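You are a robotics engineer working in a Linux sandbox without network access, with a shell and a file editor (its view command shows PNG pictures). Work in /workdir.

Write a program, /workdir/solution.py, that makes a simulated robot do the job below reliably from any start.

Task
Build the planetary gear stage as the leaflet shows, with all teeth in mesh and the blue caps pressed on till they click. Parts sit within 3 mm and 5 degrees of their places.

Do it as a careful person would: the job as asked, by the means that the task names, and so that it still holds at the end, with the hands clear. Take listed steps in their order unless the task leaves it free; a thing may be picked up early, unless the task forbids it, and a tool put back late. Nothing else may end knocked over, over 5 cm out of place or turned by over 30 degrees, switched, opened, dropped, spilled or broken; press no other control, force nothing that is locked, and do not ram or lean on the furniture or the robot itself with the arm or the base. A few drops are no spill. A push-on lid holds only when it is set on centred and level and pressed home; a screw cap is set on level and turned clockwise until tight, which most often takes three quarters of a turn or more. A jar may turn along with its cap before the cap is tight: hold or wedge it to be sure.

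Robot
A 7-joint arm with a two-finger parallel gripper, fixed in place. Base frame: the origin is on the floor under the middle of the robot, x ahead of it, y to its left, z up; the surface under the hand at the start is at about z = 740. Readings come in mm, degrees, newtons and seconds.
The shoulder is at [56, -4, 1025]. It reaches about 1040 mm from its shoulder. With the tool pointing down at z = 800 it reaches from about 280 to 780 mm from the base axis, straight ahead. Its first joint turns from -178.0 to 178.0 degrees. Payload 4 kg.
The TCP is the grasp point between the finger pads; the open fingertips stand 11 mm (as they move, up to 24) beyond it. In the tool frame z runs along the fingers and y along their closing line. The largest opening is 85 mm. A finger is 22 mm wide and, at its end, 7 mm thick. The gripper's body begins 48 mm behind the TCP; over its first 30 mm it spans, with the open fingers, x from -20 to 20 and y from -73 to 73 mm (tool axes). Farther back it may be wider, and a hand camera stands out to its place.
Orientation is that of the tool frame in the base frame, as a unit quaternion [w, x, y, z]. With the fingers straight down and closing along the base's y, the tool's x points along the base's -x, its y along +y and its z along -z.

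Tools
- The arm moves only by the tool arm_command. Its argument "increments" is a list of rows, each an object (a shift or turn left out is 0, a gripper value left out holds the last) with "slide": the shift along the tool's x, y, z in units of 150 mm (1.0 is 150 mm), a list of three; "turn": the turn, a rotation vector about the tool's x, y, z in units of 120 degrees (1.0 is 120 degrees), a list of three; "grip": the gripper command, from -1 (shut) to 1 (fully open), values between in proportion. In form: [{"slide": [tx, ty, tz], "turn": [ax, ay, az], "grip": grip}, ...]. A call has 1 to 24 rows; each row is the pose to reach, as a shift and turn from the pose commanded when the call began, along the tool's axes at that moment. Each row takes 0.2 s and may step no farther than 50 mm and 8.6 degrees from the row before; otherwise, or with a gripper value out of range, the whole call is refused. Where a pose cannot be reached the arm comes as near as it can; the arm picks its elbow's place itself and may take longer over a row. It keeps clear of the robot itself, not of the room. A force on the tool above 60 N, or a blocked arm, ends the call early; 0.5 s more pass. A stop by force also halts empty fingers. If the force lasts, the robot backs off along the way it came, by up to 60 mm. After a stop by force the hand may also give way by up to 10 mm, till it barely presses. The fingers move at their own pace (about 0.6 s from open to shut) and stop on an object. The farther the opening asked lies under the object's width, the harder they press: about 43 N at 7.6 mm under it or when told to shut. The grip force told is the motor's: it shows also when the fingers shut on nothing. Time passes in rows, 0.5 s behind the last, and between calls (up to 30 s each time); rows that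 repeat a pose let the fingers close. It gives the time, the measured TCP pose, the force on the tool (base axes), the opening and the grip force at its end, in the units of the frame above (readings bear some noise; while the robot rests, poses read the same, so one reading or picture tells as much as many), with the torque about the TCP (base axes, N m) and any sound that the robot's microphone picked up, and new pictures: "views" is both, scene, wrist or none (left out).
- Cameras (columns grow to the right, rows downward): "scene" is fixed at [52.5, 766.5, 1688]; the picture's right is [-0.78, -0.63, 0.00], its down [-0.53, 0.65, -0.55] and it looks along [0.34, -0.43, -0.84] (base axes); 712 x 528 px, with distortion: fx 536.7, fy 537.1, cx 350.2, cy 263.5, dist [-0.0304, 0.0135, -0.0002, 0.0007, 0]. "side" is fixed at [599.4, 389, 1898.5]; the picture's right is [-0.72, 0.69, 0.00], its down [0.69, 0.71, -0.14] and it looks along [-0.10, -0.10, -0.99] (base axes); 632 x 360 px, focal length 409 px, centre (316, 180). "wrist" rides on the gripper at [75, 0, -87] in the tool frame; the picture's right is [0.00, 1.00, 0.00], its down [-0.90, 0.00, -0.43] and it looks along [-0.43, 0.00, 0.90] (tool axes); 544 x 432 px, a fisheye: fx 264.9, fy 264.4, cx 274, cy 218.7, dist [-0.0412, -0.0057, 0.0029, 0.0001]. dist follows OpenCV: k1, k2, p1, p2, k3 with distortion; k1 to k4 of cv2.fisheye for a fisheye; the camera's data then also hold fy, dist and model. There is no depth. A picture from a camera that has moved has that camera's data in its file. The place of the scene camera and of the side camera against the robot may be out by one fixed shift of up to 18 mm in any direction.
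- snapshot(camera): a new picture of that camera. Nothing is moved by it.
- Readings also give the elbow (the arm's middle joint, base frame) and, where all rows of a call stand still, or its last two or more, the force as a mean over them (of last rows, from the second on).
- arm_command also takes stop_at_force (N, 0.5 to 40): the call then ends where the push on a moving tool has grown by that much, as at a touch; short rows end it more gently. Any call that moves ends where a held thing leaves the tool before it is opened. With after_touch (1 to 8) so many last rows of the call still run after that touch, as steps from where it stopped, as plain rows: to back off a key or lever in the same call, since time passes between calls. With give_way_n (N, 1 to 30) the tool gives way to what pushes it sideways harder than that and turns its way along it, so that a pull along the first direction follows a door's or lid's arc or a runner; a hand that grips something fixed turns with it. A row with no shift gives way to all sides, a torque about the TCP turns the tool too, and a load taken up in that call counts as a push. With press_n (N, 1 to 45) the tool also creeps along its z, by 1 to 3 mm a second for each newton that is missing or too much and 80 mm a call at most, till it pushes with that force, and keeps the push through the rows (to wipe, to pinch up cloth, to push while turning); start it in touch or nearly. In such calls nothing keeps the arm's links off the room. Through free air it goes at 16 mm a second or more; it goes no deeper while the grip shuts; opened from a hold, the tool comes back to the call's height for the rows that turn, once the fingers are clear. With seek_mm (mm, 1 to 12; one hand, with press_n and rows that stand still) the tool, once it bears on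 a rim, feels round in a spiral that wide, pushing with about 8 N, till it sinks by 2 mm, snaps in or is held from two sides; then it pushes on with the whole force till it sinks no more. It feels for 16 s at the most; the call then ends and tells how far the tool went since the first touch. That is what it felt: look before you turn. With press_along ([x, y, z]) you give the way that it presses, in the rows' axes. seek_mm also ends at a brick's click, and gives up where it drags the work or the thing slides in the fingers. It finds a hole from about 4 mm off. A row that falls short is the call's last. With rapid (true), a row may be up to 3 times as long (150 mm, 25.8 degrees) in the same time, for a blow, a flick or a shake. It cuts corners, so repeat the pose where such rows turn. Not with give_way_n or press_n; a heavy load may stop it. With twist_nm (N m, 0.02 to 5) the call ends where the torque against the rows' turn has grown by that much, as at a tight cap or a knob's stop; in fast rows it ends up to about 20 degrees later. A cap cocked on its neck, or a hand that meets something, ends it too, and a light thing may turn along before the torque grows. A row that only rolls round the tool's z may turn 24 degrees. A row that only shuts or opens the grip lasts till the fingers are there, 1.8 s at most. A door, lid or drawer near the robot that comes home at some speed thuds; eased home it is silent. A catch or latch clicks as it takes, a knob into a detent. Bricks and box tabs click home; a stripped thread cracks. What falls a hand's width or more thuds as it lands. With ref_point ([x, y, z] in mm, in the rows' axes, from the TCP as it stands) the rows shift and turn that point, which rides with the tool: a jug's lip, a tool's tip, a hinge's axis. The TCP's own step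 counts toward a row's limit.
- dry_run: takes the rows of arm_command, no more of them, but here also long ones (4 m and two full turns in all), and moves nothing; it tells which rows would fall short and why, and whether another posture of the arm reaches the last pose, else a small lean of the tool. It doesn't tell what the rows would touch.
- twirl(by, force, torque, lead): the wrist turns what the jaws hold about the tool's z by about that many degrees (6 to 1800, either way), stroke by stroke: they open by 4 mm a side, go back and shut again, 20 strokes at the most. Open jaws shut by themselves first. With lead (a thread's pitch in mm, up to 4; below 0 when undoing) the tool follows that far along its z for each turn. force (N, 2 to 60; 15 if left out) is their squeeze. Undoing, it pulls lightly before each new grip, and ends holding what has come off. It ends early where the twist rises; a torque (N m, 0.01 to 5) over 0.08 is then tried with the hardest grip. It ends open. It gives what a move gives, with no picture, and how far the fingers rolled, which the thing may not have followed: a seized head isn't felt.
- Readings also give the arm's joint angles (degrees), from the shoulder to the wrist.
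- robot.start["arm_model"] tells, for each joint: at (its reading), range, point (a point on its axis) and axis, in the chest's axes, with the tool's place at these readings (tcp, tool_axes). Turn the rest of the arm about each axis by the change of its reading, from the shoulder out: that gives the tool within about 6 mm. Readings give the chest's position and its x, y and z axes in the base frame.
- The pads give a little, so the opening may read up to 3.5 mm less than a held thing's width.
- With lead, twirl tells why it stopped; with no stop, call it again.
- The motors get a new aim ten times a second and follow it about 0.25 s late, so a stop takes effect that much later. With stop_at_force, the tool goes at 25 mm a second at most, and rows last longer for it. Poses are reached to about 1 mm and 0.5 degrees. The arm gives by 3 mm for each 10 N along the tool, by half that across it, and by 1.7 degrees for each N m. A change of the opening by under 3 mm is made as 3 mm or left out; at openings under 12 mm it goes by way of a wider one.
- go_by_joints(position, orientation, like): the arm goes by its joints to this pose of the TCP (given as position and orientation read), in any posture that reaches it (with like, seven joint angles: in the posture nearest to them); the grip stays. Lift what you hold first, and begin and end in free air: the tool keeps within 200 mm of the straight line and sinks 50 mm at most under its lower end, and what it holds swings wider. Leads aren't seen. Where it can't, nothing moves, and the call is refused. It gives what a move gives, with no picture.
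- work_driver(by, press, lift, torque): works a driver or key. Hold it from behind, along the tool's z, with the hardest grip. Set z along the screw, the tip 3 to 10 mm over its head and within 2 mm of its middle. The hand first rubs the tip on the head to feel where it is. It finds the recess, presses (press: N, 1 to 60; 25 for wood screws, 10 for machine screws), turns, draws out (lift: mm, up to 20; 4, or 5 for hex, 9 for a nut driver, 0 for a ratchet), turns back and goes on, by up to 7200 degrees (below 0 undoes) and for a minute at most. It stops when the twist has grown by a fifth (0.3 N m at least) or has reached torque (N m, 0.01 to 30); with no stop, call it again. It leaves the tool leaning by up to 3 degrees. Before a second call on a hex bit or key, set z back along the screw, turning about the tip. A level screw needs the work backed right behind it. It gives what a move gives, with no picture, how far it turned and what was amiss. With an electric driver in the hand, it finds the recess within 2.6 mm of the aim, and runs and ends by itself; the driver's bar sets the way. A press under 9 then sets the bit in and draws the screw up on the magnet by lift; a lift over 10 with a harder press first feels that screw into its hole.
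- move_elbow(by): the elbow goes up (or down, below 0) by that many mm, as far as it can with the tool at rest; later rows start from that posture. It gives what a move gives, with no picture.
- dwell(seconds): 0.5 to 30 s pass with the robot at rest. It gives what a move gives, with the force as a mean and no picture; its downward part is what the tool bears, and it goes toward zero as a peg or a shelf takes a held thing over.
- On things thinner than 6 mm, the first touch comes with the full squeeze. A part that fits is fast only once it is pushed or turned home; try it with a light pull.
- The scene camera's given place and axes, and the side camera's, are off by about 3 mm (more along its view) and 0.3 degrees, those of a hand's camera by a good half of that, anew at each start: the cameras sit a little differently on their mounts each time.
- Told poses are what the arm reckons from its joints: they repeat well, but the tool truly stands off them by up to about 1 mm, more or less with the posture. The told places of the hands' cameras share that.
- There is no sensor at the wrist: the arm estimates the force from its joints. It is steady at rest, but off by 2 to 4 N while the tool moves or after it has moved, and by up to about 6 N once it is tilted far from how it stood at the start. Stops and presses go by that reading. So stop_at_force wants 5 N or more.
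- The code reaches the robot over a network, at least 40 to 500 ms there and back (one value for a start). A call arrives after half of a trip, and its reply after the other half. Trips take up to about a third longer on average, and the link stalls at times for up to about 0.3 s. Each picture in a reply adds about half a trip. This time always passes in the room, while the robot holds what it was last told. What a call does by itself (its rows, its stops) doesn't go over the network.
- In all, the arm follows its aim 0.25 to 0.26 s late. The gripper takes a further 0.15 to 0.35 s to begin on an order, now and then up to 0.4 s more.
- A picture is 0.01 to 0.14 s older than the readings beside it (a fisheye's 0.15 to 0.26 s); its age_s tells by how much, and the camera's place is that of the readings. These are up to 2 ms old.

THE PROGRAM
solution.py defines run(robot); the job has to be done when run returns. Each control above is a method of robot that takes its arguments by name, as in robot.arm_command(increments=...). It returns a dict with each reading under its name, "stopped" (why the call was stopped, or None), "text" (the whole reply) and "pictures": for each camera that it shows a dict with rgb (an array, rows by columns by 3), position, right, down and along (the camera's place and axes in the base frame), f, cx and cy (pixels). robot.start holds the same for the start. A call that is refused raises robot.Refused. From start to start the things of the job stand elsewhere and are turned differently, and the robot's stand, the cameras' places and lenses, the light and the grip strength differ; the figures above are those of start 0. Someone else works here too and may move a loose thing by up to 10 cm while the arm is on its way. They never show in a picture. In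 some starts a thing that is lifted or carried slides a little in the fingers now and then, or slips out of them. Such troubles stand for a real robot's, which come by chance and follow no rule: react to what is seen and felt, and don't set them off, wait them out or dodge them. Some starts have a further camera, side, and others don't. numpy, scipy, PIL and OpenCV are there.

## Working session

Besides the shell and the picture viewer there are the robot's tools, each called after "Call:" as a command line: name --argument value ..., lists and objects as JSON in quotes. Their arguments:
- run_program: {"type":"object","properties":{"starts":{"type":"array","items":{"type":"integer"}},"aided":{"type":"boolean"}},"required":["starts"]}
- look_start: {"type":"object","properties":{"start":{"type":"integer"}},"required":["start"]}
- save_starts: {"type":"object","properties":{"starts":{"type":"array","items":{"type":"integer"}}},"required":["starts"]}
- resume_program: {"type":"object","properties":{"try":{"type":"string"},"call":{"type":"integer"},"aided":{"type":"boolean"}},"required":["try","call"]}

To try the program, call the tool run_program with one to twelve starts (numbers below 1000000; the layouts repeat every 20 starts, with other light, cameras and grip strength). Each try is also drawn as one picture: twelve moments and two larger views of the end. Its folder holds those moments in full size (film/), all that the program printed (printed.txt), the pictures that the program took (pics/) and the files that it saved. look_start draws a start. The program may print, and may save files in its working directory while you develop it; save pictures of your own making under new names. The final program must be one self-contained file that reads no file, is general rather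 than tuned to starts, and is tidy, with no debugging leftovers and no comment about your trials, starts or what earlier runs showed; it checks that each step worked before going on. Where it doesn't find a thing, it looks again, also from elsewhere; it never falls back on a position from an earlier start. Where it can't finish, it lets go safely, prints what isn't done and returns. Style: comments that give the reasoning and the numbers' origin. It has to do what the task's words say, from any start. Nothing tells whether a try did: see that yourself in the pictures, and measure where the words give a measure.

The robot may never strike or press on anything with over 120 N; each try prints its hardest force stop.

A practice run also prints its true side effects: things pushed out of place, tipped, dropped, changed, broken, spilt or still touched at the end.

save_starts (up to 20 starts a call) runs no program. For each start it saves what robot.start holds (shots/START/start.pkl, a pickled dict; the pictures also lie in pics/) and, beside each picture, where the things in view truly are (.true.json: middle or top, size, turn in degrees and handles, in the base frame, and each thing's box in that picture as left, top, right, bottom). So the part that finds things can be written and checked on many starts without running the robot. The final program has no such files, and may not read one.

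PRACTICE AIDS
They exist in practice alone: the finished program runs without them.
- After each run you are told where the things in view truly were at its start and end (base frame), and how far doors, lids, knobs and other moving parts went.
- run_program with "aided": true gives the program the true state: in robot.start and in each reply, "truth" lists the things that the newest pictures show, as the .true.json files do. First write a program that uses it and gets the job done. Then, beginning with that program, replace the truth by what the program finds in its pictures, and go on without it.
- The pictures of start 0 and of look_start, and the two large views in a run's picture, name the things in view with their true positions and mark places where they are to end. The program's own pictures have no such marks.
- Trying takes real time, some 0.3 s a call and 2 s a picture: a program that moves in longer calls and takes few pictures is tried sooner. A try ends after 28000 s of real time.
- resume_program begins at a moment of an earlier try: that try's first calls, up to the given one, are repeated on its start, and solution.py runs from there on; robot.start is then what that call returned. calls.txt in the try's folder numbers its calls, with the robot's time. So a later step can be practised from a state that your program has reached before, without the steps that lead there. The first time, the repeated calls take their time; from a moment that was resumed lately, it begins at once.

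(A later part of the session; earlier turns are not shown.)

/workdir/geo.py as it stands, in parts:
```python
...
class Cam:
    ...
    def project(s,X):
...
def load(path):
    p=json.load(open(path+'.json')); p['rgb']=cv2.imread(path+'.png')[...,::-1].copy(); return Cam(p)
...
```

Call:
run_program --starts '[0,1,2,5,6,7,13,15]' --aided true

```text
start 0: the program ran to its end; ended at 58 s after 18 calls; force stops 0; side effects: none; picture: runs/007_start0/film.png
truly, at the start (base frame, mm): planet carrier middle [510.0, 282.0, 773.0], turned -91.0 degrees; sealed bearing middle [395.0, 72.0, 745.0], turned -26.0 degrees; sealed bearing middle [319.0, -100.0, 745.0], turned 21.0 degrees; sun gear middle [631.0, 360.0, 778.0], turned -118.0 degrees; bronze planet bush middle [531.0, -163.0, 755.0], turned 169.0 degrees; planet gear middle [429.0, 651.0, 752.0], turned -130.0 degrees; bronze planet bush middle [444.0, -76.0, 755.0], turned 174.0 degrees; planet gear middle [393.0, 491.0, 752.0], turned 35.0 degrees; bronze planet bush middle [400.0, 221.0, 755.0], turned 124.0 degrees; planet gear middle [674.0, 586.0, 752.0], turned 125.0 degrees; bronze planet bush middle [385.0, 270.0, 755.0], turned 151.0 degrees; planet gear middle [444.0, 789.0, 752.0], turned -64.0 degrees; ring gear middle [537.0, 481.0, 748.0], turned -73.0 degrees; carrier plate middle [355.0, 367.0, 749.0], turned -18.0 degrees; coupling hub middle [632.0, 164.0, 754.0], turned -168.0 degrees; red coupling star middle [332.0, 18.0, 746.0], turned -100.0 degrees
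truly, at the end (base frame, mm): planet carrier middle [510.0, 282.0, 773.0], turned -91.0 degrees; sealed bearing middle [395.0, 72.0, 745.0], turned -26.0 degrees; sealed bearing middle [319.0, -100.0, 745.0], turned 21.0 degrees; sun gear middle [631.0, 360.0, 778.0], turned -118.0 degrees; bronze planet bush middle [531.0, -163.0, 755.0], turned 169.0 degrees; planet gear middle [429.0, 651.0, 752.0], turned -130.0 degrees; bronze planet bush middle [444.0, -76.0, 755.0], turned 174.0 degrees; planet gear middle [393.0, 491.0, 752.0], turned 35.0 degrees; bronze planet bush middle [400.0, 221.0, 755.0], turned 124.0 degrees; planet gear middle [674.0, 586.0, 752.0], turned 125.0 degrees; bronze planet bush middle [385.0, 270.0, 755.0], turned 151.0 degrees; planet gear middle [444.0, 789.0, 752.0], turned -64.0 degrees; ring gear middle [537.0, 481.0, 748.0], turned -73.0 degrees; carrier plate middle [355.0, 367.0, 749.0], turned -18.0 degrees; coupling hub middle [632.0, 164.0, 754.0], turned -168.0 degrees; red coupling star middle [332.0, 18.0, 746.0], turned -100.0 degrees

start 1: the program ran to its end; ended at 52 s after 18 calls; force stops 0; side effects: none; picture: runs/007_start1/film.png
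truly, at the start (base frame, mm): planet carrier middle [510.0, 369.0, 773.0], turned -45.0 degrees; sealed bearing middle [526.0, 94.0, 745.0], turned 92.0 degrees; sealed bearing middle [668.0, 382.0, 745.0], turned -143.0 degrees; sun gear middle [428.0, 185.0, 778.0], turned -23.0 degrees; bronze planet bush middle [640.0, 343.0, 755.0], turned -36.0 degrees; planet gear middle [216.0, 503.0, 752.0], turned 95.0 degrees; bronze planet bush middle [640.0, -1.0, 755.0], turned 35.0 degrees; planet gear middle [289.0, 690.0, 752.0], turned 155.0 degrees; bronze planet bush middle [606.0, 231.0, 755.0], turned 99.0 degrees; planet gear middle [141.0, 543.0, 752.0], turned -113.0 degrees; bronze planet bush middle [507.0, 200.0, 755.0], turned -179.0 degrees; planet gear middle [257.0, 345.0, 752.0], turned -170.0 degrees; ring gear middle [377.0, 548.0, 748.0], turned 14.0 degrees; carrier plate middle [364.0, 287.0, 749.0], turned 132.0 degrees; coupling hub middle [859.0, -4.0, 754.0], turned 158.0 degrees; red coupling star middle [855.0, 150.0, 746.0], turned -69.0 degrees
truly, at the end (base frame, mm): planet carrier middle [510.0, 369.0, 773.0], turned -45.0 degrees; sealed bearing middle [526.0, 94.0, 745.0], turned 92.0 degrees; sealed bearing middle [668.0, 382.0, 745.0], turned -143.0 degrees; sun gear middle [428.0, 185.0, 778.0], turned -23.0 degrees; bronze planet bush middle [640.0, 343.0, 755.0], turned -36.0 degrees; planet gear middle [216.0, 503.0, 752.0], turned 95.0 degrees; bronze planet bush middle [640.0, -1.0, 755.0], turned 35.0 degrees; planet gear middle [289.0, 690.0, 752.0], turned 155.0 degrees; bronze planet bush middle [606.0, 231.0, 755.0], turned 99.0 degrees; planet gear middle [141.0, 543.0, 752.0], turned -113.0 degrees; bronze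 planet bush middle [507.0, 200.0, 755.0], turned -179.0 degrees; planet gear middle [257.0, 345.0, 752.0], turned -170.0 degrees; ring gear middle [377.0, 548.0, 748.0], turned 14.0 degrees; carrier plate middle [364.0, 287.0, 749.0], turned 132.0 degrees; coupling hub middle [841.0, 48.0, 754.0], turned 157.0 degrees; red coupling star middle [855.0, 150.0, 746.0], turned -69.0 degrees

start 2: the program ran to its end; ended at 54 s after 18 calls; force stops 0; side effects: none; picture: runs/007_start2/film.png
truly, at the start (base frame, mm): planet carrier middle [399.0, 454.0, 773.0], turned -117.0 degrees; sealed bearing middle [560.0, 142.0, 745.0], turned -52.0 degrees; sealed bearing middle [226.0, 345.0, 745.0], turned 5.0 degrees; sun gear middle [293.0, 307.0, 778.0], turned -138.0 degrees; bronze planet bush middle [594.0, 404.0, 755.0], turned -75.0 degrees; planet gear middle [8.0, 527.0, 752.0], turned -178.0 degrees; bronze planet bush middle [393.0, 236.0, 755.0], turned -133.0 degrees; planet gear middle [241.0, 789.0, 752.0], turned -74.0 degrees; bronze planet bush middle [730.0, 80.0, 755.0], turned 171.0 degrees; planet gear middle [133.0, 660.0, 752.0], turned 135.0 degrees; bronze planet bush middle [347.0, 284.0, 755.0], turned 92.0 degrees; planet gear middle [-43.0, 672.0, 752.0], turned 112.0 degrees; ring gear middle [270.0, 633.0, 748.0], turned -42.0 degrees; carrier plate middle [129.0, 455.0, 749.0], turned -56.0 degrees; coupling hub middle [496.0, 182.0, 754.0], turned 119.0 degrees; red coupling star middle [499.0, 64.0, 746.0], turned 23.0 degrees
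truly, at the end (base frame, mm): planet carrier middle [399.0, 454.0, 773.0], turned -117.0 degrees; sealed bearing middle [560.0, 142.0, 745.0], turned -52.0 degrees; sealed bearing middle [226.0, 345.0, 745.0], turned 5.0 degrees; sun gear middle [293.0, 307.0, 778.0], turned -138.0 degrees; bronze planet bush middle [594.0, 404.0, 755.0], turned -75.0 degrees; planet gear middle [8.0, 527.0, 752.0], turned -178.0 degrees; bronze planet bush middle [393.0, 236.0, 755.0], turned -133.0 degrees; planet gear middle [241.0, 789.0, 752.0], turned -74.0 degrees; bronze planet bush middle [730.0, 80.0, 755.0], turned 171.0 degrees; planet gear middle [133.0, 660.0, 752.0], turned 135.0 degrees; bronze planet bush middle [347.0, 284.0, 755.0], turned 92.0 degrees; planet gear middle [-43.0, 672.0, 752.0], turned 112.0 degrees; ring gear middle [270.0, 633.0, 748.0], turned -42.0 degrees; carrier plate middle [129.0, 455.0, 749.0], turned -56.0 degrees; coupling hub middle [496.0, 182.0, 754.0], turned 119.0 degrees; red coupling star middle [499.0, 64.0, 746.0], turned 23.0 degrees

start 5: the program ran to its end; ended at 52 s after 18 calls; force stops 0; side effects: none; picture: runs/007_start5/film.png
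truly, at the start (base frame, mm): planet carrier middle [606.0, 206.0, 773.0], turned -170.0 degrees; sealed bearing middle [397.0, 157.0, 745.0], turned -111.0 degrees; sealed bearing middle [471.0, 120.0, 745.0], turned -34.0 degrees; sun gear middle [723.0, -146.0, 778.0], turned 99.0 degrees; bronze planet bush middle [571.0, 56.0, 755.0], turned 109.0 degrees; planet gear middle [589.0, 590.0, 752.0], turned 115.0 degrees; bronze planet bush middle [455.0, -160.0, 755.0], turned -141.0 degrees; planet gear middle [507.0, 513.0, 752.0], turned 136.0 degrees; bronze planet bush middle [480.0, -113.0, 755.0], turned -75.0 degrees; planet gear middle [485.0, 601.0, 752.0], turned -4.0 degrees; bronze planet bush middle [523.0, -212.0, 755.0], turned 110.0 degrees; planet gear middle [548.0, 708.0, 752.0], turned 36.0 degrees; ring gear middle [595.0, 381.0, 748.0], turned 0.0 degrees; carrier plate middle [445.0, 344.0, 749.0], turned -107.0 degrees; coupling hub middle [586.0, -288.0, 754.0], turned -148.0 degrees; red coupling star middle [583.0, -49.0, 746.0], turned -6.0 degrees
truly, at the end (base frame, mm): planet carrier middle [606.0, 206.0, 773.0], turned -170.0 degrees; sealed bearing middle [397.0, 157.0, 745.0], turned -111.0 degrees; sealed bearing middle [471.0, 120.0, 745.0], turned -34.0 degrees; sun gear middle [723.0, -146.0, 778.0], turned 99.0 degrees; bronze planet bush middle [571.0, 56.0, 755.0], turned 109.0 degrees; planet gear middle [589.0, 590.0, 752.0], turned 115.0 degrees; bronze planet bush middle [455.0, -160.0, 755.0], turned -141.0 degrees; planet gear middle [507.0, 513.0, 752.0], turned 136.0 degrees; bronze planet bush middle [480.0, -113.0, 755.0], turned -75.0 degrees; planet gear middle [485.0, 601.0, 752.0], turned -4.0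 degrees; bronze planet bush middle [523.0, -212.0, 755.0], turned 110.0 degrees; planet gear middle [548.0, 708.0, 752.0], turned 36.0 degrees; ring gear middle [595.0, 381.0, 748.0], turned 0.0 degrees; carrier plate middle [445.0, 344.0, 749.0], turned -107.0 degrees; coupling hub middle [586.0, -288.0, 754.0], turned -148.0 degrees; red coupling star middle [583.0, -49.0, 746.0], turned -6.0 degrees

start 6: the program ran to its end; ended at 56 s after 18 calls; force stops 0; side effects: none; picture: runs/007_start6/film.png
truly, at the start (base frame, mm): planet carrier middle [350.0, 504.0, 773.0], turned 49.0 degrees; sealed bearing middle [544.0, 186.0, 745.0], turned -90.0 degrees; sealed bearing middle [441.0, 597.0, 745.0], turned 8.0 degrees; sun gear middle [614.0, 436.0, 778.0], turned 136.0 degrees; bronze planet bush middle [409.0, 204.0, 755.0], turned 105.0 degrees; planet gear middle [197.0, 418.0, 752.0], turned 82.0 degrees; bronze planet bush middle [327.0, 372.0, 755.0], turned 132.0 degrees; planet gear middle [69.0, 778.0, 752.0], turned -51.0 degrees; bronze planet bush middle [714.0, 427.0, 755.0], turned 108.0 degrees; planet gear middle [-102.0, 757.0, 752.0], turned 25.0 degrees; bronze planet bush middle [251.0, 353.0, 755.0], turned -111.0 degrees; planet gear middle [35.0, 697.0, 752.0], turned -107.0 degrees; ring gear middle [227.0, 711.0, 748.0], turned -22.0 degrees; carrier plate middle [114.0, 591.0, 749.0], turned 61.0 degrees; coupling hub middle [317.0, 294.0, 754.0], turned -42.0 degrees; red coupling star middle [452.0, 314.0, 746.0], turned -53.0 degrees
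truly, at the end (base frame, mm): planet carrier middle [350.0, 504.0, 773.0], turned 49.0 degrees; sealed bearing middle [544.0, 186.0, 745.0], turned -90.0 degrees; sealed bearing middle [441.0, 597.0, 745.0], turned 8.0 degrees; sun gear middle [614.0, 436.0, 778.0], turned 136.0 degrees; bronze planet bush middle [409.0, 204.0, 755.0], turned 105.0 degrees; planet gear middle [197.0, 418.0, 752.0], turned 82.0 degrees; bronze planet bush middle [327.0, 372.0, 755.0], turned 132.0 degrees; planet gear middle [69.0, 778.0, 752.0], turned -51.0 degrees; bronze planet bush middle [714.0, 427.0, 755.0], turned 108.0 degrees; planet gear middle [-102.0, 757.0, 752.0], turned 25.0 degrees; bronze planet bush middle [251.0, 353.0, 755.0], turned -111.0 degrees; planet gear middle [35.0, 697.0, 752.0], turned -107.0 degrees; ring gear middle [227.0, 711.0, 748.0], turned -22.0 degrees; carrier plate middle [114.0, 591.0, 749.0], turned 61.0 degrees; coupling hub middle [317.0, 294.0, 754.0], turned -42.0 degrees; red coupling star middle [452.0, 314.0, 746.0], turned -53.0 degrees

start 7: the program ran to its end; ended at 51 s after 18 calls; force stops 0; side effects: none; picture: runs/007_start7/film.png
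truly, at the start (base frame, mm): planet carrier middle [602.0, 421.0, 773.0], turned -33.0 degrees; sealed bearing middle [728.0, -3.0, 745.0], turned -95.0 degrees; sealed bearing middle [379.0, 292.0, 745.0], turned -141.0 degrees; sun gear middle [723.0, 101.0, 778.0], turned -135.0 degrees; bronze planet bush middle [860.0, 183.0, 755.0], turned -98.0 degrees; planet gear middle [473.0, 349.0, 752.0], turned 119.0 degrees; bronze planet bush middle [698.0, 155.0, 755.0], turned -145.0 degrees; planet gear middle [401.0, 725.0, 752.0], turned 167.0 degrees; bronze planet bush middle [469.0, 231.0, 755.0], turned -103.0 degrees; planet gear middle [155.0, 574.0, 752.0], turned 52.0 degrees; bronze planet bush middle [656.0, 103.0, 755.0], turned 58.0 degrees; planet gear middle [200.0, 643.0, 752.0], turned -86.0 degrees; ring gear middle [464.0, 573.0, 748.0], turned 86.0 degrees; carrier plate middle [330.0, 438.0, 749.0], turned 75.0 degrees; coupling hub middle [575.0, 129.0, 754.0], turned -19.0 degrees; red coupling star middle [809.0, 308.0, 746.0], turned -109.0 degrees
truly, at the end (base frame, mm): planet carrier middle [602.0, 421.0, 773.0], turned -33.0 degrees; sealed bearing middle [728.0, -3.0, 745.0], turned -95.0 degrees; sealed bearing middle [379.0, 292.0, 745.0], turned -141.0 degrees; sun gear middle [723.0, 101.0, 778.0], turned -135.0 degrees; bronze planet bush middle [860.0, 183.0, 755.0], turned -98.0 degrees; planet gear middle [473.0, 349.0, 752.0], turned 119.0 degrees; bronze planet bush middle [698.0, 155.0, 755.0], turned -145.0 degrees; planet gear middle [401.0, 725.0, 752.0], turned 167.0 degrees; bronze planet bush middle [469.0, 231.0, 755.0], turned -103.0 degrees; planet gear middle [155.0, 574.0, 752.0], turned 52.0 degrees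; bronze planet bush middle [656.0, 103.0, 755.0], turned 58.0 degrees; planet gear middle [200.0, 643.0, 752.0], turned -86.0 degrees; ring gear middle [464.0, 573.0, 748.0], turned 86.0 degrees; carrier plate middle [330.0, 438.0, 749.0], turned 75.0 degrees; coupling hub middle [575.0, 129.0, 754.0], turned -19.0 degrees; red coupling star middle [809.0, 308.0, 746.0], turned -109.0 degrees

start 13: the program ran to its end; ended at 51 s after 18 calls; force stops 0; side effects: none; picture: runs/007_start13/film.png
truly, at the start (base frame, mm): planet carrier middle [519.0, 453.0, 773.0], turned -40.0 degrees; sealed bearing middle [601.0, 67.0, 745.0], turned -129.0 degrees; sealed bearing middle [338.0, 278.0, 745.0], turned 45.0 degrees; sun gear middle [630.0, 130.0, 778.0], turned 131.0 degrees; bronze planet bush middle [279.0, 330.0, 755.0], turned 89.0 degrees; planet gear middle [246.0, 645.0, 752.0], turned 57.0 degrees; bronze planet bush middle [431.0, 256.0, 755.0], turned -65.0 degrees; planet gear middle [336.0, 723.0, 752.0], turned -25.0 degrees; bronze planet bush middle [876.0, 309.0, 755.0], turned 63.0 degrees; planet gear middle [165.0, 721.0, 752.0], turned 32.0 degrees; bronze planet bush middle [442.0, 338.0, 755.0], turned 168.0 degrees; planet gear middle [102.0, 524.0, 752.0], turned -50.0 degrees; ring gear middle [368.0, 566.0, 748.0], turned -45.0 degrees; carrier plate middle [356.0, 385.0, 749.0], turned -47.0 degrees; coupling hub middle [737.0, 296.0, 754.0], turned -122.0 degrees; red coupling star middle [619.0, -15.0, 746.0], turned 92.0 degrees
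truly, at the end (base frame, mm): planet carrier middle [519.0, 453.0, 773.0], turned -40.0 degrees; sealed bearing middle [601.0, 67.0, 745.0], turned -129.0 degrees; sealed bearing middle [338.0, 278.0, 745.0], turned 45.0 degrees; sun gear middle [630.0, 130.0, 778.0], turned 131.0 degrees; bronze planet bush middle [279.0, 330.0, 755.0], turned 89.0 degrees; planet gear middle [246.0, 645.0, 752.0], turned 57.0 degrees; bronze planet bush middle [431.0, 256.0, 755.0], turned -65.0 degrees; planet gear middle [336.0, 723.0, 752.0], turned -25.0 degrees; bronze planet bush middle [876.0, 309.0, 755.0], turned 63.0 degrees; planet gear middle [165.0, 721.0, 752.0], turned 32.0 degrees; bronze planet bush middle [442.0, 338.0, 755.0], turned 168.0 degrees; planet gear middle [102.0, 524.0, 752.0], turned -50.0 degrees; ring gear middle [368.0, 566.0, 748.0], turned -45.0 degrees; carrier plate middle [356.0, 385.0, 749.0], turned -47.0 degrees; coupling hub middle [737.0, 296.0, 754.0], turned -122.0 degrees; red coupling star middle [619.0, -15.0, 746.0], turned 92.0 degrees

start 15: the program ran to its end; ended at 58 s after 18 calls; force stops 0; side effects: none; picture: runs/007_start15/film.png
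truly, at the start (base frame, mm): planet carrier middle [580.0, 163.0, 773.0], turned -3.0 degrees; sealed bearing middle [466.0, -113.0, 745.0], turned -170.0 degrees; sealed bearing middle [377.0, -185.0, 745.0], turned 165.0 degrees; sun gear middle [591.0, -163.0, 778.0], turned 60.0 degrees; bronze planet bush middle [670.0, -196.0, 755.0], turned -171.0 degrees; planet gear middle [417.0, 212.0, 752.0], turned 85.0 degrees; bronze planet bush middle [773.0, -131.0, 755.0], turned -64.0 degrees; planet gear middle [372.0, 420.0, 752.0], turned 109.0 degrees; bronze planet bush middle [438.0, -316.0, 755.0], turned 1.0 degrees; planet gear middle [511.0, 540.0, 752.0], turned 32.0 degrees; bronze planet bush middle [469.0, 2.0, 755.0], turned -106.0 degrees; planet gear middle [684.0, 606.0, 752.0], turned 85.0 degrees; ring gear middle [609.0, 402.0, 748.0], turned -39.0 degrees; carrier plate middle [430.0, 312.0, 749.0], turned 173.0 degrees; coupling hub middle [410.0, 135.0, 754.0], turned -143.0 degrees; red coupling star middle [528.0, 15.0, 746.0], turned 37.0 degrees
truly, at the end (base frame, mm): planet carrier middle [580.0, 163.0, 773.0], turned -3.0 degrees; sealed bearing middle [466.0, -113.0, 745.0], turned -170.0 degrees; sealed bearing middle [377.0, -185.0, 745.0], turned 165.0 degrees; sun gear middle [591.0, -163.0, 778.0], turned 60.0 degrees; bronze planet bush middle [670.0, -196.0, 755.0], turned -171.0 degrees; planet gear middle [417.0, 212.0, 752.0], turned 85.0 degrees; bronze planet bush middle [773.0, -131.0, 755.0], turned -64.0 degrees; planet gear middle [372.0, 420.0, 752.0], turned 109.0 degrees; bronze planet bush middle [438.0, -316.0, 755.0], turned 1.0 degrees; planet gear middle [511.0, 540.0, 752.0], turned 32.0 degrees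; bronze planet bush middle [469.0, 2.0, 755.0], turned -106.0 degrees; planet gear middle [684.0, 606.0, 752.0], turned 85.0 degrees; ring gear middle [609.0, 402.0, 748.0], turned -39.0 degrees; carrier plate middle [430.0, 312.0, 749.0], turned 173.0 degrees; coupling hub middle [410.0, 135.0, 754.0], turned -143.0 degrees; red coupling star middle [528.0, 15.0, 746.0], turned 37.0 degrees
```

```bash
cd /workdir; ls runs
```

```text
002_start0
003_start0
004_start0
005_start7
006_start0
007_start0
007_start1
007_start13
007_start15
007_start2
007_start5
007_start6
007_start7
```

```bash
cd /workdir; cat runs/007*/printed.txt | head -20; mkdir -p data; for s in 0 1 2 5 6 7 13 15; do cp runs/007_start$s/data.pkl data/s$s.pkl; done; python3 -c "
from geo import *
D=pickle.load(open('data/s6.pkl','rb'))
ims=[n['pictures']['wrist']['rgb'][:330,:,::-1] for n in D['survey']]
print(len(ims))
ims+=[ims[0]*0]*(12-len(ims))
cv2.imwrite('v/a.png',np.vstack([np.hstack(ims[k:k+3]) for k in range(0,12,3)]))
rows=[]
for s in (0,1,2,5,6,7,13,15):
    D=pickle.load(open(f'data/s{s}.pkl','rb')); row=[]
    for n in sorted(D['close'],key=lambda n:n['truth']['name']):
        c=Cam(n['pictures']['wrist']); X=np.array(n['truth']['centre']); uv=c.project(X); h=n['truth']['size'][0]*0.7*265/np.linalg.norm(X-c.p); h=max(h,25)
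        row.append(cv2.warpAffine(np.ascontiguousarray(c.rgb[...,::-1]),np.array([[h/90,0,uv[0]-h],[0,h/90,uv[1]-h]]),(180,180),flags=cv2.INTER_CUBIC|cv2.WARP_INVERSE_MAP))
    rows.append(np.hstack(row))
cv2.imwrite('v/b.png',np.vstack(rows))
"
```

```text
8
```

View /workdir/v/a.png

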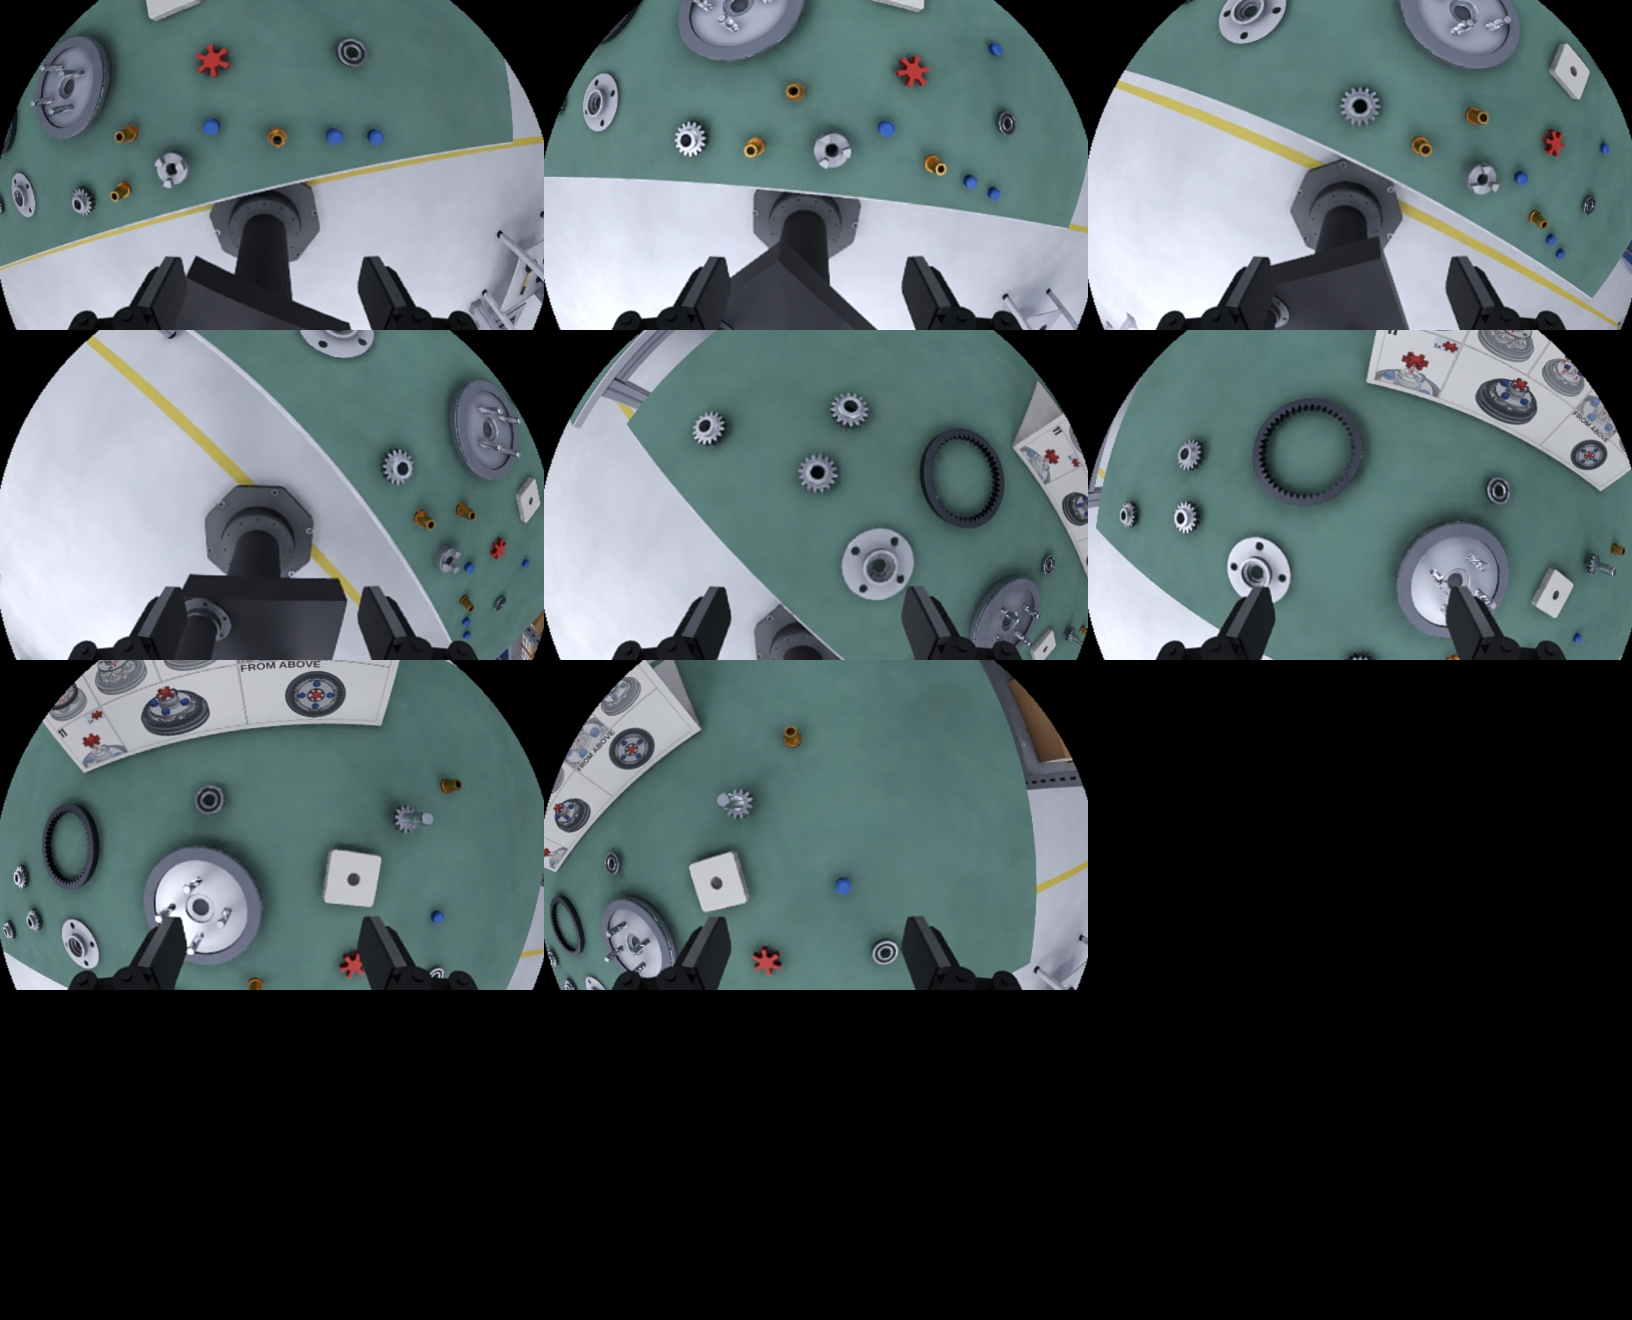

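View /workdir/v/b.png

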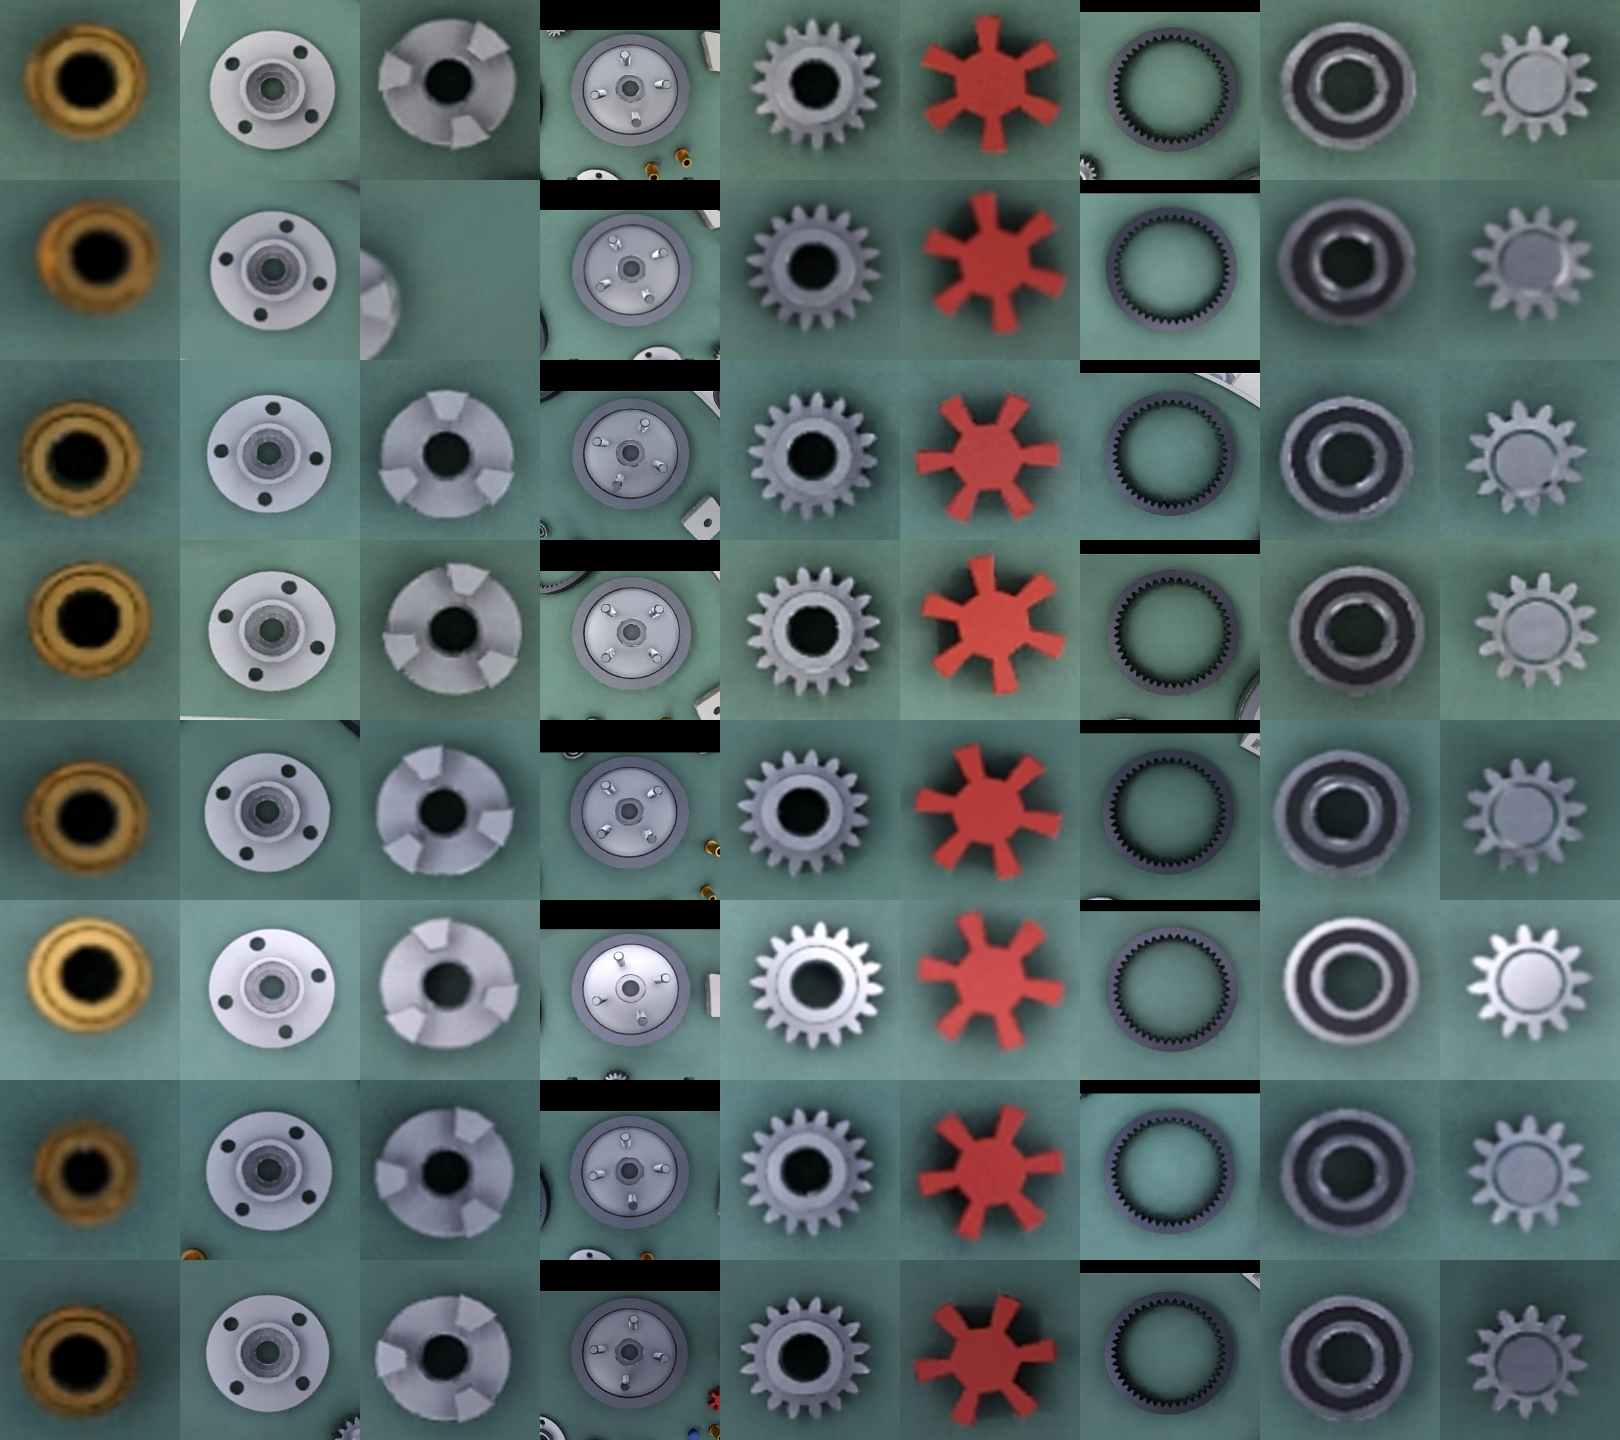

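```bash
cd /workdir; cat > n5.py <<'EOF'
from geo import *
from meas import ortho
np.set_printoptions(precision=2,suppress=True,linewidth=200)
ims=[]
for s in (0,1,2,5,6,7,13,15):
    D=pickle.load(open(f'data/s{s}.pkl','rb'))
    n=D['survey'][-2]; rgb=cv2.GaussianBlur(n['pictures']['wrist']['rgb'].astype(np.float32),(0,0),0.8)+8
    L=np.log(rgb); u=L[...,0]-L[...,1]; v=L[...,2]-L[...,1]; g=(u<-0.12)&(v<0.12)&(u+v<-0.18)&(rgb[...,1]>60)
    u0,v0=np.median(u[g]),np.median(v[g]); print(s,np.median(rgb[g],0),u0,v0,np.percentile(u[g]-u0,[1,10,90,99]),np.percentile(v[g]-v0,[1,10,90,99]))
    if s in(0,6,13):
        ims.append(np.hstack([n['pictures']['wrist']['rgb'][:300,:,::-1]]+[cv2.cvtColor(np.clip(128+k[:300]*400,0,255).astype(np.uint8),cv2.COLOR_GRAY2BGR) for k in(u-u0,v-v0)]))
cv2.imwrite('v/a.png',np.vstack(ims))
D=pickle.load(open(f'data/s7.pkl','rb')); ims=[]
for n in D['close']:
    t=n['truth']; c=Cam(n['pictures']['wrist']); x,y,_=t['centre']
    for nm,z,half,ox in [('planet gear',754,24,0),('sun gear',765,24,0),('ring gear',756,24,50),('red coupling star',753,24,0),('coupling hub',769,24,0)]:
        if t['name']==nm:
            a=np.radians(t['yaw']); g=np.arange(-half,half,0.1); X,Y=np.meshgrid(g+ox,g)
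            uv=c.project(np.stack([x+X*np.cos(a)-Y*np.sin(a),y+X*np.sin(a)+Y*np.cos(a),np.full_like(X,z)],-1)).astype(np.float32)
            im=cv2.remap(np.ascontiguousarray(c.rgb[...,::-1]),uv[...,0],uv[...,1],cv2.INTER_CUBIC)
            if ox: im=np.clip(im*2.,0,255).astype(np.uint8)
            im[40::50,40::50]=(0,255,255); im[41::50,40::50]=(0,255,255); im[40::50,41::50]=(0,255,255)
            ims.append(im)
ims.append(ims[0]*0)
cv2.imwrite('v/b.png',np.vstack([np.hstack(ims[:3]),np.hstack(ims[3:])]))
EOF
python3 n5.py
```

```text
0 [108.64 139.71 126.81] -0.24887562 -0.09602404 [-0.03 -0.02  0.02  0.08] [-0.02 -0.01  0.01  0.04]
1 [ 93.74 122.43 115.99] -0.26691937 -0.05235243 [-0.03 -0.02  0.02  0.07] [-0.01 -0.01  0.01  0.04]
2 [ 99.57 133.57 130.59] -0.29238486 -0.02163601 [-0.04 -0.02  0.02  0.07] [-0.02 -0.01  0.01  0.03]
5 [109.14 140.82 129.06] -0.25404477 -0.08477044 [-0.04 -0.02  0.02  0.08] [-0.02 -0.01  0.01  0.04]
6 [ 91.53 122.67 119.45] -0.29389477 -0.025706291 [-0.04 -0.02  0.02  0.07] [-0.01 -0.01  0.01  0.03]
7 [112.63 145.29 143.24] -0.25060153 -0.014129639 [-0.03 -0.02  0.02  0.05] [-0.01 -0.01  0.01  0.02]
13 [ 83.36 113.57 114.85] -0.30935574 0.010816574 [-0.04 -0.02  0.02  0.06] [-0.02 -0.01  0.01  0.03]
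15 [ 84.43 112.53 112.88] -0.2872553 0.0056529045 [-0.05 -0.03  0.02  0.06] [-0.01 -0.01  0.01  0.02]
```

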